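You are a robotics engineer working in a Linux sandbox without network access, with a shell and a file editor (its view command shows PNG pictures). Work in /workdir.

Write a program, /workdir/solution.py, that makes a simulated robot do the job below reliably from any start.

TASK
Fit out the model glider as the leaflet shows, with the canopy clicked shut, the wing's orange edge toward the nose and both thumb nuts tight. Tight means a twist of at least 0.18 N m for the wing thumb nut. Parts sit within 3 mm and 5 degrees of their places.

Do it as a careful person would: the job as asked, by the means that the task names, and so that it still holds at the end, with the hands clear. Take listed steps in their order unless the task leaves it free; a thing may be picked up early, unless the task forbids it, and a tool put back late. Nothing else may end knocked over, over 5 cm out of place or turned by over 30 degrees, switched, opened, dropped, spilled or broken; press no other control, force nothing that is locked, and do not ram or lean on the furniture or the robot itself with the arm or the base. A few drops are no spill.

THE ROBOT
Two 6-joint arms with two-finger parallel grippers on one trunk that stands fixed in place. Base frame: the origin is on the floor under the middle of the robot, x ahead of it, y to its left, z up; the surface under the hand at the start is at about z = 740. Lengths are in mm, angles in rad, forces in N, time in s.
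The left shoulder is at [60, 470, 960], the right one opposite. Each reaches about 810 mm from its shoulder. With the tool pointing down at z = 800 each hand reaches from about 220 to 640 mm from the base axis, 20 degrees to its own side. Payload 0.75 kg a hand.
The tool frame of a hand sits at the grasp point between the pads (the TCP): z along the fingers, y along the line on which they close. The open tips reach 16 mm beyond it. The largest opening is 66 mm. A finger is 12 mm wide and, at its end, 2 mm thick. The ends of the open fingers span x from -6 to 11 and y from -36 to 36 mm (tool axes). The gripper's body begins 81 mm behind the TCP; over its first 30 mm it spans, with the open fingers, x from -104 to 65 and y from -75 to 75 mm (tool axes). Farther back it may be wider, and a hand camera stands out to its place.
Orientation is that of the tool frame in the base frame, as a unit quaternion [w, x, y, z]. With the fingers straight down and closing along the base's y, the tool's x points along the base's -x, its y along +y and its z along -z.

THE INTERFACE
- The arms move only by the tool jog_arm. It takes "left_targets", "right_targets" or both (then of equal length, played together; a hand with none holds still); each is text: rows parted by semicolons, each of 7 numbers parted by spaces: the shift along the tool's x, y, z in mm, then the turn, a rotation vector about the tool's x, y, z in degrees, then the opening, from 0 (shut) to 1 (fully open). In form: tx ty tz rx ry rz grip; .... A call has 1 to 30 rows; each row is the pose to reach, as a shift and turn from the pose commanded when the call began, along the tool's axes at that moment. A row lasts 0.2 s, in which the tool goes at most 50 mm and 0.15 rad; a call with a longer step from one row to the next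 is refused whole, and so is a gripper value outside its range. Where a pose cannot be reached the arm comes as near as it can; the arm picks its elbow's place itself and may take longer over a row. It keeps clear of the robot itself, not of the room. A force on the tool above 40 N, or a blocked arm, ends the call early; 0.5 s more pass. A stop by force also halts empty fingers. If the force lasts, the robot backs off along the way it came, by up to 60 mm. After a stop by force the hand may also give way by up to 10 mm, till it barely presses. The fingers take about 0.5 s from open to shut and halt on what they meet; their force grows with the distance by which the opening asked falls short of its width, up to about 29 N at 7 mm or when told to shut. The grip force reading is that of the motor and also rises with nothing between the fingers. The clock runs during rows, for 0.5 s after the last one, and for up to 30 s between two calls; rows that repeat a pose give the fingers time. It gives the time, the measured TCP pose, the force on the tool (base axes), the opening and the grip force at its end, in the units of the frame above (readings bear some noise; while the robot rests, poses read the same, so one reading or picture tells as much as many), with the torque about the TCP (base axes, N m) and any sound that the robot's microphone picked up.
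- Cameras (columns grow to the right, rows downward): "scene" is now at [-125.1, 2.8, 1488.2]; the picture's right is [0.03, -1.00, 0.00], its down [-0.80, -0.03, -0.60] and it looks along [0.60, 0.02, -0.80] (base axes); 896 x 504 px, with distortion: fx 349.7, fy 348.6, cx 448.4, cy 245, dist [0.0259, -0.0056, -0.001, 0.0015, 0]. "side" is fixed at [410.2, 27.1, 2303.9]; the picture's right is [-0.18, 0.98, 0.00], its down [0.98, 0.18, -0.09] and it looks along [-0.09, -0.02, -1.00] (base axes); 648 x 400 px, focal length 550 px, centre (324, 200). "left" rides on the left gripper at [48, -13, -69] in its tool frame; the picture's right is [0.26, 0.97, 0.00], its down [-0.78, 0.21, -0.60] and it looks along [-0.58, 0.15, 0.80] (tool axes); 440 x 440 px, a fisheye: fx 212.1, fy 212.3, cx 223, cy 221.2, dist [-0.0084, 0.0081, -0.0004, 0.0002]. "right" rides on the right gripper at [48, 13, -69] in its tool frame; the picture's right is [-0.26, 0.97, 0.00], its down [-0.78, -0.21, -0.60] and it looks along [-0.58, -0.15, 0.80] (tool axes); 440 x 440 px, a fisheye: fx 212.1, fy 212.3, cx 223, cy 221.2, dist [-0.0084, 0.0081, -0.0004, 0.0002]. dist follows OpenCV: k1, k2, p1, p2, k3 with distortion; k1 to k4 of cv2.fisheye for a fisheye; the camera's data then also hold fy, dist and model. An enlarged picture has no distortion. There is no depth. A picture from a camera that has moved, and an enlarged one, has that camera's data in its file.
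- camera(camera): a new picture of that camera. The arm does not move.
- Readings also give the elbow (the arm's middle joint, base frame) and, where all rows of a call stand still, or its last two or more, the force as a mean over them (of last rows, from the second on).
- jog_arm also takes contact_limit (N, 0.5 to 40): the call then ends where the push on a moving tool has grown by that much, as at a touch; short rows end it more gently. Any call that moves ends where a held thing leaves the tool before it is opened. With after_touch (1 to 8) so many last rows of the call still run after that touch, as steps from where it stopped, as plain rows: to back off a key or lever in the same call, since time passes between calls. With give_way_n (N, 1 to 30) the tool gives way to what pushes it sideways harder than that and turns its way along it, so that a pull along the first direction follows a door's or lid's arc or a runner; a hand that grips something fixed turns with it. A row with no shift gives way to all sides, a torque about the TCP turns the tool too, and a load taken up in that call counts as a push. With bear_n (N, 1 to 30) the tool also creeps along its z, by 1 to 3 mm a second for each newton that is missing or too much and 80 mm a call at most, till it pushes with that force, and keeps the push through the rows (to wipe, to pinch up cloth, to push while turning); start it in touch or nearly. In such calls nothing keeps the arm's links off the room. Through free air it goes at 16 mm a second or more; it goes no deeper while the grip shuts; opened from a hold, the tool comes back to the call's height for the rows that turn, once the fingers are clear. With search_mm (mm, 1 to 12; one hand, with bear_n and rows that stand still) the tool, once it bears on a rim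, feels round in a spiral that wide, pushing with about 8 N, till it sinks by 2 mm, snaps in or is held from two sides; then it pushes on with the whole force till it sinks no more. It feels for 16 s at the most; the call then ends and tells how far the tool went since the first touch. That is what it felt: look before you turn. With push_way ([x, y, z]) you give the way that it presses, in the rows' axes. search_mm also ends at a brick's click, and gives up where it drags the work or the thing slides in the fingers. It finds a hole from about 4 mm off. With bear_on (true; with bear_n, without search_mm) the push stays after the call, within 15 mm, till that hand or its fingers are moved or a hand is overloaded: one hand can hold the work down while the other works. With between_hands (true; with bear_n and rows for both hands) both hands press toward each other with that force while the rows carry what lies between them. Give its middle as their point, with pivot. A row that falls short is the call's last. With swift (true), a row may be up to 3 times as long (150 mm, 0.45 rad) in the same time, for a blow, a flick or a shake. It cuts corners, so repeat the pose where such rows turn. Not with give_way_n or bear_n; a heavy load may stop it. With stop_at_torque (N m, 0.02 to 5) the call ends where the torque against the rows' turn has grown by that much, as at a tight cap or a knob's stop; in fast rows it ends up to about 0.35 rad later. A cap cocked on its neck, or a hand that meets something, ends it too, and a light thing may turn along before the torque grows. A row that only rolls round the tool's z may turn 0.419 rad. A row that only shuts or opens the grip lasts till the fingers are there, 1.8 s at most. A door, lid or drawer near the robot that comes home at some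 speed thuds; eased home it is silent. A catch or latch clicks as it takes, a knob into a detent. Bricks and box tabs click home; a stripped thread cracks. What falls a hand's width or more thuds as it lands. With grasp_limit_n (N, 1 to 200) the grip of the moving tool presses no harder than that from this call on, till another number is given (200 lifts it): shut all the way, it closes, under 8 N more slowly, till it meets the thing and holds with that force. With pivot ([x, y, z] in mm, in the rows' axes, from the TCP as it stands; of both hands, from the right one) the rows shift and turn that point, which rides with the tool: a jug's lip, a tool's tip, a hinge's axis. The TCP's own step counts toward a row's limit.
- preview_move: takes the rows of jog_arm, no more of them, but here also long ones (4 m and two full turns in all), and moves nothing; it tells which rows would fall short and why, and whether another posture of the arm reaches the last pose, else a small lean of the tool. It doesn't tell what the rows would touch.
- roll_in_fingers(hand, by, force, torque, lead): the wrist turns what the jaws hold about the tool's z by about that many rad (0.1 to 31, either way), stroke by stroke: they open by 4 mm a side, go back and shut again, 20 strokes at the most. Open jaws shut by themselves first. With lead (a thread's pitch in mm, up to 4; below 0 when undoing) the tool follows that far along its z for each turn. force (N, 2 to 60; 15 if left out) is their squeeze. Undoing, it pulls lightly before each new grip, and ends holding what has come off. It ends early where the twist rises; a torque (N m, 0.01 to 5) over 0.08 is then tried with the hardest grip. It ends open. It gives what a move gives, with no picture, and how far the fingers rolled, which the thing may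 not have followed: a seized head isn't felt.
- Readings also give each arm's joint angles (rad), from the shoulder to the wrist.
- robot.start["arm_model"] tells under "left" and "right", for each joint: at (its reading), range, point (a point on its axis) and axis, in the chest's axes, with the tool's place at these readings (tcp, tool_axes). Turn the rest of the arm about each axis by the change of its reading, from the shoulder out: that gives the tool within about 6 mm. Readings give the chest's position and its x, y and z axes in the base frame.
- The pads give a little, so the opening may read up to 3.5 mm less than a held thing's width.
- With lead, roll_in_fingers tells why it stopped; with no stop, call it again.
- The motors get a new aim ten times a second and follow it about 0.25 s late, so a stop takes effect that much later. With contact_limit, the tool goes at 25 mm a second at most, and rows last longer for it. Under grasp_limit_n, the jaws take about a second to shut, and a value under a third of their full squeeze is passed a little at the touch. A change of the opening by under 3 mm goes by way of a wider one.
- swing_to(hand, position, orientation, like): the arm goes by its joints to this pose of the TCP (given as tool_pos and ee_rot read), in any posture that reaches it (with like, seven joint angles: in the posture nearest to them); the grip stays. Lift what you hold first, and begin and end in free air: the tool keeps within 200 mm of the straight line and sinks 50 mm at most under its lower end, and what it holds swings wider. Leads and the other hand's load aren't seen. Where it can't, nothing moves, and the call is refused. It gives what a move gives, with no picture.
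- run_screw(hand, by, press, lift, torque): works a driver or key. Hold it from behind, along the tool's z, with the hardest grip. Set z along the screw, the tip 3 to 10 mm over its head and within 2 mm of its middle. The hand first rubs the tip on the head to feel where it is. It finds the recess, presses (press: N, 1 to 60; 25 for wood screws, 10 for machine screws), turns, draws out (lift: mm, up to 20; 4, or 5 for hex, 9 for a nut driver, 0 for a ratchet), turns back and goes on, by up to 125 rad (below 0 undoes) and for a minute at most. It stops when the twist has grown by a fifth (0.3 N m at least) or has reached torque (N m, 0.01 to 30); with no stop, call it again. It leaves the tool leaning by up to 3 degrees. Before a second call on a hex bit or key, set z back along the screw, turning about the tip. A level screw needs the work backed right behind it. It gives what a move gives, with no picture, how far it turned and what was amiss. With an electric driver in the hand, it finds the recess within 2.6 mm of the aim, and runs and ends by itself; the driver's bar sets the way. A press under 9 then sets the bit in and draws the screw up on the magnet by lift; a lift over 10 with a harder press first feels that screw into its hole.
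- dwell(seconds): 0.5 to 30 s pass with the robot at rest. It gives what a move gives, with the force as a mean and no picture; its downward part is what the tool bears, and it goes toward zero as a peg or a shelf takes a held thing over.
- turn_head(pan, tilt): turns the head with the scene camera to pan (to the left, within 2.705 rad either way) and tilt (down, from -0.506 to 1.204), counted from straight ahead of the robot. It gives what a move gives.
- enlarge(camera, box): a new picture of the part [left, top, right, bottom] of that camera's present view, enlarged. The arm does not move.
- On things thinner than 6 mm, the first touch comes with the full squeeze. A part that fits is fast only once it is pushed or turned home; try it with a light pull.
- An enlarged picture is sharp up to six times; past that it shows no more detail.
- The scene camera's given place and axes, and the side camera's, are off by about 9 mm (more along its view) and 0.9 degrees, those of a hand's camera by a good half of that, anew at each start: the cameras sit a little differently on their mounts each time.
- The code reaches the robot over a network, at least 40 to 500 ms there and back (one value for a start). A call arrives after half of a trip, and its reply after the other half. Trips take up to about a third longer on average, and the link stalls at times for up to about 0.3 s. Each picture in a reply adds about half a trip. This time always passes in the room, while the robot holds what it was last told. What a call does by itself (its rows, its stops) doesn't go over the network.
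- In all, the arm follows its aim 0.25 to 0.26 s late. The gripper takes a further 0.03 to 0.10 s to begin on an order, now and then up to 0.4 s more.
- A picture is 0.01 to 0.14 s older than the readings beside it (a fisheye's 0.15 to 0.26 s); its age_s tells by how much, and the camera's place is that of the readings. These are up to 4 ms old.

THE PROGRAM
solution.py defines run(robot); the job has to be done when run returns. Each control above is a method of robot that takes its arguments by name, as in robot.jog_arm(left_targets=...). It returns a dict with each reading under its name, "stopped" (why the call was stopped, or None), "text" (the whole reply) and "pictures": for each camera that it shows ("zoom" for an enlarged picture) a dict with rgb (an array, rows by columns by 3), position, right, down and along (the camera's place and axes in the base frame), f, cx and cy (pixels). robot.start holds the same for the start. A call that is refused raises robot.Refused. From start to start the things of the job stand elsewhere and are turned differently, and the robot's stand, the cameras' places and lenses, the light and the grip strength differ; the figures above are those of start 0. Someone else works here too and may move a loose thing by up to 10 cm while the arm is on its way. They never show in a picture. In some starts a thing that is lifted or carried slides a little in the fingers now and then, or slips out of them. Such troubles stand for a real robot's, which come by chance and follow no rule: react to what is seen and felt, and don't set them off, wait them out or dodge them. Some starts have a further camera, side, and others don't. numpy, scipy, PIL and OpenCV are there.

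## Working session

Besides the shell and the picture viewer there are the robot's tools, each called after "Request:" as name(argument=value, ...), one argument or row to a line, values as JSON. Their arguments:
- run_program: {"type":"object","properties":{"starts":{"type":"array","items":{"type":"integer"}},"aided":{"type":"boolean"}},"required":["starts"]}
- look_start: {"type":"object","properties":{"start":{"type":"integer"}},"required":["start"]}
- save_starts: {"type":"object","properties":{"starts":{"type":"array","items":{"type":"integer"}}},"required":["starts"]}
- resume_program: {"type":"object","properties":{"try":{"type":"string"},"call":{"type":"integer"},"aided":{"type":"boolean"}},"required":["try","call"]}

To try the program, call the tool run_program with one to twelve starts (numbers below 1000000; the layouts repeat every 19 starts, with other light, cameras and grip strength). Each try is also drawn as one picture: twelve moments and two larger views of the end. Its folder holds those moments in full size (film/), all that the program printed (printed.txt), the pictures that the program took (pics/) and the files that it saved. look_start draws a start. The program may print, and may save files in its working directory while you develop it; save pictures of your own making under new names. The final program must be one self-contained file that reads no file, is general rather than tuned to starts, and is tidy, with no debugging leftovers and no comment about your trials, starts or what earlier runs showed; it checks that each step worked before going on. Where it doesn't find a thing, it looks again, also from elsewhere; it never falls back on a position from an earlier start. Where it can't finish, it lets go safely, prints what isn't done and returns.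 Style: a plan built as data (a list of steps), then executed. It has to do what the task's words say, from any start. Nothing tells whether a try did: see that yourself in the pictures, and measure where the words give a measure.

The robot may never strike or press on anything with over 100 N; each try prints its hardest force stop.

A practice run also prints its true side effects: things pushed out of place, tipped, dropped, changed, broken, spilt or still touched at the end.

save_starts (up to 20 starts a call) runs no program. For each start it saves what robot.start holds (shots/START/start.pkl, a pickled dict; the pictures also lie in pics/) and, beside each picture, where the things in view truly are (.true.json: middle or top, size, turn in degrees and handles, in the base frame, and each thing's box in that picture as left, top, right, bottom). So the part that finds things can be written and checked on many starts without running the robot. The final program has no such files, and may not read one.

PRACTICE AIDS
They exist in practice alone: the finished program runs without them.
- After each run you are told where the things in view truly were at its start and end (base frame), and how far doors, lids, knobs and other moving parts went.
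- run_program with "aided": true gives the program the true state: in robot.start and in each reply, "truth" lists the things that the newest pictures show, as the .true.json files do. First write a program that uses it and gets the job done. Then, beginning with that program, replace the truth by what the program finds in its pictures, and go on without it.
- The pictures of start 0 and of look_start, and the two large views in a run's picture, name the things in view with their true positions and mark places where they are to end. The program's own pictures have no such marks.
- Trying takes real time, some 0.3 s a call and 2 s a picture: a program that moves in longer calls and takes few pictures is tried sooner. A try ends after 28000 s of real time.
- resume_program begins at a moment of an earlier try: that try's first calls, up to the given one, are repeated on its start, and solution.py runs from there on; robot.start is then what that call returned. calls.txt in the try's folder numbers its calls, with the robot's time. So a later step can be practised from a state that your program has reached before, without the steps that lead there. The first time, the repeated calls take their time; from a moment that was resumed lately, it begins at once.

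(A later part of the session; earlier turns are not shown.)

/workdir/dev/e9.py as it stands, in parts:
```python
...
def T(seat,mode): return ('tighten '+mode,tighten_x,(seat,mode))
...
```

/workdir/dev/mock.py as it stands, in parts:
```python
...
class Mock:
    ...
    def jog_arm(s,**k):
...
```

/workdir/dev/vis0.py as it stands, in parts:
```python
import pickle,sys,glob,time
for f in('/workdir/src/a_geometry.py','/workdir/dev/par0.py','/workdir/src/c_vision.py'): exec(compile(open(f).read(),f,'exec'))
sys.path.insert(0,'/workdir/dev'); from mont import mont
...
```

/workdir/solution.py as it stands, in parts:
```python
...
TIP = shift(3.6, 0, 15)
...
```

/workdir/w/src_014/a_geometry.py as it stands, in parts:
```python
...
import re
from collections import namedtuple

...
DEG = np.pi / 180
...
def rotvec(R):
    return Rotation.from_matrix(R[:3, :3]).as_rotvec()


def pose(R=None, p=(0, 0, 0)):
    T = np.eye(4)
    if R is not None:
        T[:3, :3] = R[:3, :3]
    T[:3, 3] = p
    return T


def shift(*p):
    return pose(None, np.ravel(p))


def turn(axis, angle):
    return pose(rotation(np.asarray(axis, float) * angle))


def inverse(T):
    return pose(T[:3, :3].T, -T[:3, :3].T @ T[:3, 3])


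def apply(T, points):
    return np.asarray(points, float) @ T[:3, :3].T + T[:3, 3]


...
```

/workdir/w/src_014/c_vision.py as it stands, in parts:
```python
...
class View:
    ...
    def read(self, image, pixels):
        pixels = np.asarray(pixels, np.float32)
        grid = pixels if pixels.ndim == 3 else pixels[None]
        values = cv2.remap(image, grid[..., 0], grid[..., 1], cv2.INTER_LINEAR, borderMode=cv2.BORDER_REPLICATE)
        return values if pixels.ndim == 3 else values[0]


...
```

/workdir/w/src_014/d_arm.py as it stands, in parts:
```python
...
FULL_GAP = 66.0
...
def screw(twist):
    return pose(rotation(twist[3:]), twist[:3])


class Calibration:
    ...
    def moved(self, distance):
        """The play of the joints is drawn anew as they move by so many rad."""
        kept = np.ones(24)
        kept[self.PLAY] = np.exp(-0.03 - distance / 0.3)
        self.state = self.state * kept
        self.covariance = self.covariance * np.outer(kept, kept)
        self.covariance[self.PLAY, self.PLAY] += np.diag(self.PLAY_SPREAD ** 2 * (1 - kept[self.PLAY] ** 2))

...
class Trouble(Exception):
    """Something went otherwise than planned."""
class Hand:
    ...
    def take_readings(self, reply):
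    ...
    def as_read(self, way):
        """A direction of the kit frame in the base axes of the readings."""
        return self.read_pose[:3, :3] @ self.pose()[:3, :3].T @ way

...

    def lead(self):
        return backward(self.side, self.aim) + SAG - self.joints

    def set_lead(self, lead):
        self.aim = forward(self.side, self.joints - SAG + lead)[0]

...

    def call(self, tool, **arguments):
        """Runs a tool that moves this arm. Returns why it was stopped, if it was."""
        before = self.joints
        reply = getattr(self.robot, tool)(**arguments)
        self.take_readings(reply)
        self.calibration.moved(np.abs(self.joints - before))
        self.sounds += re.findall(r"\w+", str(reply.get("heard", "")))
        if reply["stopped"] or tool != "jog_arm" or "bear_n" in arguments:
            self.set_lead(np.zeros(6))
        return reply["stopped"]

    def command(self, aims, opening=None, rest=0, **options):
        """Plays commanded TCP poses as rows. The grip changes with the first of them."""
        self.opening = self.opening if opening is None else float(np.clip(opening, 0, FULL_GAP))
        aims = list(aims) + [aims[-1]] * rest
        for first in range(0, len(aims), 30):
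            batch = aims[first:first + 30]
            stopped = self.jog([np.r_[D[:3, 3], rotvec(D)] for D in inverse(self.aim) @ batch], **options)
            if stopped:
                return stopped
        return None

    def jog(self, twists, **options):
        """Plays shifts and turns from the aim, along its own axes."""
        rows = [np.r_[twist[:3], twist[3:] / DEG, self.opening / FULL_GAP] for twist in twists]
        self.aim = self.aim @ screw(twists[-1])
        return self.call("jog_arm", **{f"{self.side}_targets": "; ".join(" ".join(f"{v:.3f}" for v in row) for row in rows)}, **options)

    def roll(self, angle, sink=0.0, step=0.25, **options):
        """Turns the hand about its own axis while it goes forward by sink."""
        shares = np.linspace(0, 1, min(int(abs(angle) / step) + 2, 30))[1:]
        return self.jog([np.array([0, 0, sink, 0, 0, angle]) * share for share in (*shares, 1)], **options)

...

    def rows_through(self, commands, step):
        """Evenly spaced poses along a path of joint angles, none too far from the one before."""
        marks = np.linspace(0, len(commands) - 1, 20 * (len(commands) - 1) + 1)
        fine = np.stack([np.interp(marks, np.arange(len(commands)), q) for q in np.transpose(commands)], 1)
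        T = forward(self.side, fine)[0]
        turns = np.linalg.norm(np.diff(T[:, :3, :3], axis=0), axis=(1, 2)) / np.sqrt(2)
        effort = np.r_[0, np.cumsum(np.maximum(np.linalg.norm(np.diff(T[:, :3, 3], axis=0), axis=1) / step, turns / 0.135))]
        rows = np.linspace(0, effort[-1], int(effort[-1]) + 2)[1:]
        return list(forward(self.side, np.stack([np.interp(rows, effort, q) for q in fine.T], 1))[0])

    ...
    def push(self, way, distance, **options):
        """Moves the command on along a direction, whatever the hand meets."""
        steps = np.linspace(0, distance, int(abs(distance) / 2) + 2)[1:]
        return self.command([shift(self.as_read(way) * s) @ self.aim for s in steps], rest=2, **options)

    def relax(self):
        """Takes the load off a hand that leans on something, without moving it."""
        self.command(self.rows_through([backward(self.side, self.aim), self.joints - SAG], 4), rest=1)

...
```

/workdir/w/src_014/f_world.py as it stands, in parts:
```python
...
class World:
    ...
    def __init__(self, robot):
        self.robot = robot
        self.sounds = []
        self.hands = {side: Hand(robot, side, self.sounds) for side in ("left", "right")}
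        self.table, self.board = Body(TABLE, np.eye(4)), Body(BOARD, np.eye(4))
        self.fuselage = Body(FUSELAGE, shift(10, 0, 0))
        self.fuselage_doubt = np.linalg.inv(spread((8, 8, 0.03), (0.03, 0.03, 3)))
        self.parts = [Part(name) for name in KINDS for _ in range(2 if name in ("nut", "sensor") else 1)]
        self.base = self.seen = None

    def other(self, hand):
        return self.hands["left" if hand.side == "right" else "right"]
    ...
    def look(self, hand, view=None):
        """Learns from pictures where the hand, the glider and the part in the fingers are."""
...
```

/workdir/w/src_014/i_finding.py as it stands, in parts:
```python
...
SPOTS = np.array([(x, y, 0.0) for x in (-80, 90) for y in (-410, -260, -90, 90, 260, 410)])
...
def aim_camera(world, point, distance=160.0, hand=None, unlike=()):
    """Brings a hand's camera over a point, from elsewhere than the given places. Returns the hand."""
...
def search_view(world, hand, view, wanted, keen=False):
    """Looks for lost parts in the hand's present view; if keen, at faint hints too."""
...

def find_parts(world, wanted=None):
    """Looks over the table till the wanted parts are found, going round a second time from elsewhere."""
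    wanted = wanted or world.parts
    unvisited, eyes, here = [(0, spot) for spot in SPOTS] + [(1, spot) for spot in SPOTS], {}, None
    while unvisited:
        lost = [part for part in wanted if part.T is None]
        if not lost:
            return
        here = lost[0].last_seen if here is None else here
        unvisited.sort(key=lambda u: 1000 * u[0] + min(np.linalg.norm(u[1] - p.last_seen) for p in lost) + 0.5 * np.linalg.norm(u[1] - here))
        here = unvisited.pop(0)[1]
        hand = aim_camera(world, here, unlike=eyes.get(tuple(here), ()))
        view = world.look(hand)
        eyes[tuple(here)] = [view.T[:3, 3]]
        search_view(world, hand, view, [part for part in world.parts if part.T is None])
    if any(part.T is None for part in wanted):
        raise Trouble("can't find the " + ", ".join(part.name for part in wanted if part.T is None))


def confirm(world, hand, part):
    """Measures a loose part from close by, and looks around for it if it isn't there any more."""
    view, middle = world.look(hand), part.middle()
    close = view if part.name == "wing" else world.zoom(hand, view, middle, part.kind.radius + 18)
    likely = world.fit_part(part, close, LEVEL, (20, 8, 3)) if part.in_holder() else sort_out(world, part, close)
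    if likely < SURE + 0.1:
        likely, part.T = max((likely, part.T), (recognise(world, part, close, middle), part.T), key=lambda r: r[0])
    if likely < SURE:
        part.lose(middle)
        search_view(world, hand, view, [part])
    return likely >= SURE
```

```bash
cd /workdir; python3 - <<'E'
import re
def sub(f,a,b):
    s=open(f).read(); assert s.count(a)==1,(f,a,s.count(a)); open(f,'w').write(s.replace(a,b))
# --- arm
f='src/d_arm.py'
s=open(f).read()
i=s.index('    def roll(self'); j=s.index('    def rows_through')
s=s[:i]+s[j:]; open(f,'w').write(s)
sub(f,'''        effort = np.r_[0, np.cumsum(np.maximum(np.linalg.norm(np.diff(T[:, :3, 3], axis=0), axis=1) / step, turns / 0.135))]
''','''        shifts = np.linalg.norm(np.diff(T[:, :3, 3], axis=0), axis=1)
        effort = np.r_[0, np.cumsum(np.maximum(shifts / step, turns / min(step / 50, 0.135)))]
''')
sub(f,'''            batch = aims[first:first + 30]
            stopped = self.jog([np.r_[D[:3, 3], rotvec(D)] for D in inverse(self.aim) @ batch], **options)
            if stopped:
                return stopped
        return None

    def jog(self, twists, **options):
        """Plays shifts and turns from the aim, along its own axes."""
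        rows = [np.r_[twist[:3], twist[3:] / DEG, self.opening / FULL_GAP] for twist in twists]
        self.aim = self.aim @ screw(twists[-1])
        return self.call("jog_arm", **{f"{self.side}_targets": "; ".join(" ".join(f"{v:.3f}" for v in row) for row in rows)}, **options)
''','''            stopped = self.jog(aims[first:first + 30], **options)
            if stopped:
                return stopped
        return None
''')
sub(f,'''    def call(self, tool, **arguments):
        """Runs a tool that moves this arm. Returns why it was stopped, if it was."""
        before = self.joints
        reply = getattr(self.robot, tool)(**arguments)
        self.take_readings(reply)
        self.calibration.moved(np.abs(self.joints - before))
        self.sounds += re.findall(r"\\w+", str(reply.get("heard", "")))
        if reply["stopped"] or tool != "jog_arm" or "bear_n" in arguments:
            self.set_lead(np.zeros(6))
        return reply["stopped"]
''','''    def jog(self, aims, **options):
        """Makes one call with a row for each commanded TCP pose. Returns why it was stopped, if it was."""
        rows = [np.r_[D[:3, 3], rotvec(D) / DEG, self.opening / FULL_GAP] for D in inverse(self.aim) @ aims]
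        text = "; ".join(" ".join(f"{value:.3f}" for value in row) for row in rows)
        reply = self.robot.jog_arm(**{f"{self.side}_targets": text}, **options)
        before, self.aim = self.joints, self.aim @ screw(np.r_[rows[-1][:3], rows[-1][3:6] * DEG])
        self.take_readings(reply)
        self.calibration.moved(np.abs(self.joints - before))
        self.sounds += re.findall(r"\\w+", str(reply.get("heard", "")))
        if reply["stopped"] or "bear_n" in options:
            self.set_lead(np.zeros(6))
        return reply["stopped"]
''')
sub(f,'''    def lead(self):
''','''    def twist(self, axis):
        """The torque about an axis that the hand meets when it turns clockwise."""
        return float(self.torque @ self.as_read(axis))

    def lead(self):
''')
sub(f,'''    def relax(self):
''','''    def wring(self, point, axis, angle):
        """Turns the command on clockwise about an axis through a point, whatever the hand meets."""
        centre = apply(self.aim @ TIP @ inverse(self.pose()), point)
        return self.command([shift(centre) @ turn(self.as_read(axis), -angle) @ shift(-centre) @ self.aim], rest=2)

    def seek(self, way):
        """Presses along a direction and feels round for an opening."""
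        own_way = self.pose()[:3, :3].T @ way
        if not self.command([self.aim], rest=2, bear_n=5, search_mm=4, push_way=own_way.round(4).tolist()):
            # A search that runs out leaves the command far from the hand. Any stop brings it back.
            self.push(way, 12, contact_limit=0.5)

    def relax(self):
''')
# --- finding
f='src/i_finding.py'
s=open(f).read()
i=s.index('def find_parts'); j=s.index('def confirm')
s=s[:i]+'''def look_round(world, wanted, eyes, keen):
    """Looks over the table, beginning where they were last seen, till the wanted parts are found.

    Eyes tells for each spot from where it has been looked at before.
    """
    unvisited, here = list(range(len(SPOTS))), None
    while unvisited:
        lost = [part for part in wanted if part.T is None]
        if not lost:
            return
        here = lost[0].last_seen if here is None else here
        unvisited.sort(key=lambda k: min(np.linalg.norm(SPOTS[k] - p.last_seen) for p in lost) + 0.5 * np.linalg.norm(SPOTS[k] - here))
        number = unvisited.pop(0)
        here = SPOTS[number]
        hand = aim_camera(world, here, unlike=eyes[number])
        view = world.look(hand)
        eyes[number] = [view.T[:3, 3]] + eyes[number][:1]
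        search_view(world, hand, view, [part for part in world.parts if part.T is None], keen)


def survey(world):
    """A first look at where everything lies. Parts that it misses are searched for when they are due."""
    look_round(world, world.parts, world.eyes, keen=False)


def find_parts(world, wanted):
    """Makes sure that the wanted parts' places are known, going round a second time from elsewhere."""
    for keen in (False, True):
        look_round(world, wanted, world.eyes, keen)
    if any(part.T is None for part in wanted):
        raise Trouble("can't find the " + " or the ".join(part.name for part in wanted if part.T is None))


'''+s[j:]
s=s.replace('''def look_round(world, wanted, eyes, keen):
    """Looks over the table, beginning where they were last seen, till the wanted parts are found.

    Eyes tells for each spot from where it has been looked at before.
    """''','''def look_round(world, wanted, keen):
    """Looks over the table till the wanted parts are found, at each spot from elsewhere than the last times."""''').replace('world.eyes, keen','keen').replace("eyes[number]","world.viewpoints[number]")
s=s.replace("world.viewpoints[number] = [view.T[:3, 3]] + world.viewpoints[number][:1]","world.viewpoints[number].append(view.T[:3, 3])").replace("unlike=world.viewpoints[number])","unlike=world.viewpoints[number][-2:])")
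open(f,'w').write(s)
sub('src/f_world.py','''        self.base = self.seen = None
''','''        self.base = self.seen = None
        self.viewpoints = defaultdict(list)
''')
sub('src/a_geometry.py','from collections import namedtuple','from collections import defaultdict, namedtuple')
E
sed -n 135,330p src/c_vision.py
```

```text
        self.points = shape.along_edges(self.pieces, self.fraction)
        tangent = unit(ends - starts)[self.pieces]
        self.uv = view.pixels(apply(to_camera, self.points))
        self.tangent = unit(view.pixels(apply(to_camera, self.points + 0.1 * tangent)) - self.uv)
        self.across = self.tangent[:, ::-1] * (1, -1)
        self.range = np.linalg.norm(self.points - eye, axis=1)
        self.contrast = np.zeros((len(marks), 3))
        self.keep(view.shows(self.uv))
        if len(self.uv):
            self.keep_visible(bodies)
        self.keep(np.linspace(0, len(self.uv) - 1, min(most, len(self.uv))).astype(int))
        # On a rounded edge the outline runs where the line of sight grazes it; a crease is blurred.
        normals, outline = shape.edge_normals[self.pieces], ~facing[self.pieces].all(1)
        middle = normals.sum(1) / (1 + (normals[:, 0] * normals[:, 1]).sum(1, keepdims=True) + 1e-6)
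        grazing = np.cross(unit(ends - starts)[self.pieces], self.points - eye)
        outward = np.where(outline[:, None], grazing * (grazing * middle).sum(1, keepdims=True), middle)
        self.points = self.points + shape.fillet * (unit(outward) - middle)
        self.uv = view.pixels(apply(to_camera, self.points))
        self.noise = np.hypot(0.8, np.where(outline, 0.35, 0.35 + 0.3 * shape.fillet) * view.scale(apply(body.T, self.points)))

    def keep(self, which):
        for name in ("pieces", "fraction", "points", "uv", "tangent", "across", "range", "contrast"):
            setattr(self, name, getattr(self, name)[which])

    def keep_visible(self, bodies):
        """Keeps the points that nothing hides and that have unlike surfaces on their two sides."""
        view, count = self.view, len(self.uv)
        sides = np.vstack([self.uv + 0.8 * self.across, self.uv - 0.8 * self.across, self.uv])
        hits = cast(view.T[:3, 3], view.rays(sides), bodies)
        depth, body, solid, colour, normal = (h.reshape(3, count, *h.shape[1:]) for h in hits)
        own = (body[:2] == bodies.index(self.body)) & (solid[:2] == self.body.shape.edge_solid[self.pieces])
        masked = np.array([b.mask for b in bodies] + [False])[body].any(0)
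        lit = np.nan_to_num(colour[:2]) * (0.8 + 0.2 * normal[:2, :, 2:])
        self.contrast = np.where(np.isnan(colour[:2]).any(0), 0, lit[0] - lit[1]) @ CHANNELS.T
        # Steel mirrors its surroundings, so there is no telling how bright it is.
        self.contrast[(colour[:2] == COLOURS["steel"]).all(2).any(0), 0] = 0
        unlike = (~(colour[0] == colour[1]).all(1) & ((solid[0] != solid[1]) | (body[0] != body[1]))
                  | ((normal[0] * normal[1]).sum(1) < 0.7) | (np.abs(depth[0] - depth[1]) > 4))
        dark = (colour[:2].max(2) < 60).all(0)
        self.keep(own.any(0) & ~masked & ~dark & unlike & (depth[2] > self.range - 0.7))

    def search(self, reach):
        """Finds up to four steps in the picture across each point, within reach pixels."""
        offsets = np.arange(-reach - 1.0, reach + 1.1, 0.5)
        line = self.uv[:, None] + self.across[:, None] * offsets[:, None]
        profile = sum(self.view.read(self.view.signal, line + s * self.tangent[:, None]) for s in (-1.3, 0, 1.3)) / 3
        slope = profile[:, 2:] - profile[:, :-2]
        size = np.linalg.norm(slope, axis=2)
        expected = np.linalg.norm(self.contrast, axis=1, keepdims=True)
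        merit = likeness(slope, self.contrast)
        left, mid, right = size[:, :-2], size[:, 1:-1], size[:, 2:]
        peaks = np.where((mid >= left) & (mid > right) & (mid > 2.5), mid, 0)
        place = offsets[2:-2] + 0.25 * np.clip((right - left) / np.maximum(2 * mid - left - right, 1e-6), -1, 1)
        strength = merit[:, 1:-1] * peaks ** 2 / (peaks ** 2 + np.maximum(6, 0.08 * expected) ** 2)
        peaks = peaks * merit[:, 1:-1]
        strength *= (peaks / (peaks.max(1, keepdims=True) + 1e-6)) ** 0.25
        best = np.argsort(-strength, axis=1)[:, :4]
        return np.take_along_axis(place, best, 1), np.take_along_axis(strength, best, 1)

    def slopes(self, unknowns):
        """How the points move across their edges, in pixels, with the twist of each unknown."""
        points = apply(self.body.T, self.points)
        moves = np.stack([((self.view.project(points + 0.05 * axis) - self.uv) * self.across).sum(1) for axis in (X, Y, Z)], 1) / 0.05
        return np.hstack([((self.body in u.things) - (self.view in u.things))
                          * np.c_[moves, np.cross(points - u.things[0].T[:3, 3], moves)] for u in unknowns])

    def matches(self):
        """For each point, how well it lies on an edge of the picture."""
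        if not len(self.uv):
            return np.zeros(0)
        found, strength = self.search(3)
        return (strength / (1 + (found / (1.5 * self.noise[:, None])) ** 2) ** 2).max(1)

    def support(self):
        """The share of the expected edges that the picture shows."""
        weights = np.where(np.linalg.norm(self.contrast, axis=1) > 45, 1, 0.5)
        return float(self.matches() @ weights / max(weights.sum(), 10))


class Gradients:
    """A blurred map of the edges in a view, over which the outline of a body can be slid."""

    def __init__(self, view, cell):
        self.view = view
        blurred = cv2.GaussianBlur(view.signal, (0, 0), 0.6 * cell)
        self.maps = [cv2.Sobel(blurred, cv2.CV_32F, *order) * (cell / 4) for order in ((1, 0), (0, 1))]
        self.offsets = cell * np.mgrid[-12:13, -12:13].reshape(2, -1).T

    def slide(self, edges):
        """How well the edges match at best, and the offset in pixels at which they do."""
        if len(edges.uv) < 10:
            return 0.0, np.zeros(2)
        slopes = np.stack([self.view.read(m, edges.uv[:, None] + self.offsets) for m in self.maps], 1)
        across, along = (np.einsum("na,nakc->nkc", np.float32(way), slopes) for way in (edges.across, edges.tangent))
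        clear = np.linalg.norm(edges.contrast, axis=1) > 45
        agreement = np.einsum("nkc,nc->nk", unit(across), np.float32(unit(edges.contrast)))
        strength, aside = (across ** 2).sum(2), (along ** 2).sum(2)
        merit = strength / (strength + 8 * aside + 12 ** 2) * np.where(clear[:, None], np.clip(0.4 + agreement, 0, 1), 1)
        scores = np.average(merit, 0, np.where(clear, 1, 0.5))
        return float(scores.max()), self.offsets[scores.argmax()]


Unknown = namedtuple("Unknown", "things prior information")


def spread(shift_mm, turn_deg, axes=np.eye(3)):
    """The information matrix of a pose that is known to about so many mm and degrees along given axes."""
    both = np.kron(np.eye(2), axes[:3, :3])
    return both @ np.diag(np.r_[np.broadcast_to(shift_mm, 3), np.broadcast_to(turn_deg, 3) * DEG] ** -2.0) @ both.T


def unknown(things, information):
    """Views or bodies that move as one, expected where the first of them is now."""
    return Unknown(things, things[0].T.copy(), information)


class Matching:
    """The task of laying edge points on the edges found near them, linear in the twists of the unknowns.

    Priors have long tails, so that a clear picture can overrule them.
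    """
    OVERLAP = 4.0

    def __init__(self, edges, unknowns, reach):
        self.reach = reach
        self.found, self.strength = (np.vstack(a).astype(np.float32) for a in zip(*(e.search(reach) for e in edges)))
        self.slopes = np.vstack([e.slopes(unknowns) for e in edges])
        self.noise = np.concatenate([e.noise for e in edges]).astype(np.float32)
        self.home = np.concatenate([twist_between(u.things[0].T, u.prior) for u in unknowns])
        self.information = block_diag(*[u.information for u in unknowns])

    def nearest(self, steps, tolerance, some=slice(None)):
        """For each step and point: the distance to the likeliest edge, its closeness, and its worth."""
        apart = self.found[some] - (steps @ self.slopes[some].T).astype(np.float32)[..., None]
        closeness = 1 / (1 + (apart / np.maximum(tolerance, self.noise[some])[:, None]) ** 2)
        worth = self.strength[some] * closeness
        best = worth.argmax(2)[..., None]
        return [np.take_along_axis(a, best, 2)[..., 0] for a in (apart, closeness, worth)]

    def surprise(self, steps):
        away = steps - self.home
        return (away @ self.information * away).reshape(len(steps), -1, 6).sum(2)

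    def score(self, steps, tolerance, some=slice(None)):
        worth = self.nearest(steps, tolerance, some)[2].mean(1) * len(self.noise) / (2 * self.OVERLAP)
        return worth - 5 * np.log1p(self.surprise(steps) / 4).sum(1)

    def starts(self, count):
        """The best of many random steps that keep the points within reach."""
        random = np.random.default_rng(0)
        within = self.slopes.T @ self.slopes / len(self.slopes) / (0.6 * self.reach) ** 2
        steps = np.vstack([random.standard_normal((400, len(within))) @ np.linalg.cholesky(np.linalg.inv(self.information / wide + within)).T
                           for wide in (1, 3, 9)])
        some = slice(None, None, len(self.noise) // 200 + 1)
        return steps[np.argsort(-self.score(steps, self.reach / 5, some))[:count]]

    def solve(self, tries):
        """The best twists of the unknowns, and the information that the edges give about them."""
        steps = np.zeros((1, len(self.home)))
        if tries:
            steps = np.vstack([steps, self.starts(tries)])
        for tolerance in np.geomspace(max(self.reach / 4, 1.5), self.reach / 12, 7).astype(np.float32):
            apart, closeness, worth = self.nearest(steps, tolerance)
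            weighted = self.slopes.T * (worth * closeness / np.maximum(tolerance, self.noise) ** 2 / self.OVERLAP)[:, None]
            seen = weighted @ self.slopes
            prior = self.information * np.repeat(np.minimum(1, 10 / (4 + self.surprise(steps))), 6, 1)[..., None]
            steps = steps + np.linalg.solve(seen + prior, weighted @ apart[..., None] + prior @ (self.home - steps)[..., None])[..., 0]
        best = self.score(steps, tolerance).argmax()
        return steps[best], seen[best]


def fit(sights, unknowns, reaches, tries=16):
    """Moves the unknowns till the bodies' edges lie on those in the pictures.

    A sight is a view, the bodies whose edges count in it, and all bodies that may hide them.
    Returns the information that the pictures gave about the unknowns.
    """
    seen = np.zeros((6 * len(unknowns),) * 2)
    for reach in reaches:
        edges = [Edges(view, body, bodies) for view, counted, bodies in sights for body in counted]
        edges = [e for e in edges if len(e.uv)]
        if not edges:
            break
        step, seen = Matching(edges, unknowns, reach).solve(tries if reach > 4 else 0)
        for u, twist in zip(unknowns, step.reshape(-1, 6)):
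            pivot = shift(u.things[0].T[:3, 3])
            motion = nudge(pivot, twist) @ inverse(pivot)
            for thing in u.things:
                thing.T = motion @ thing.T
    return seen
```

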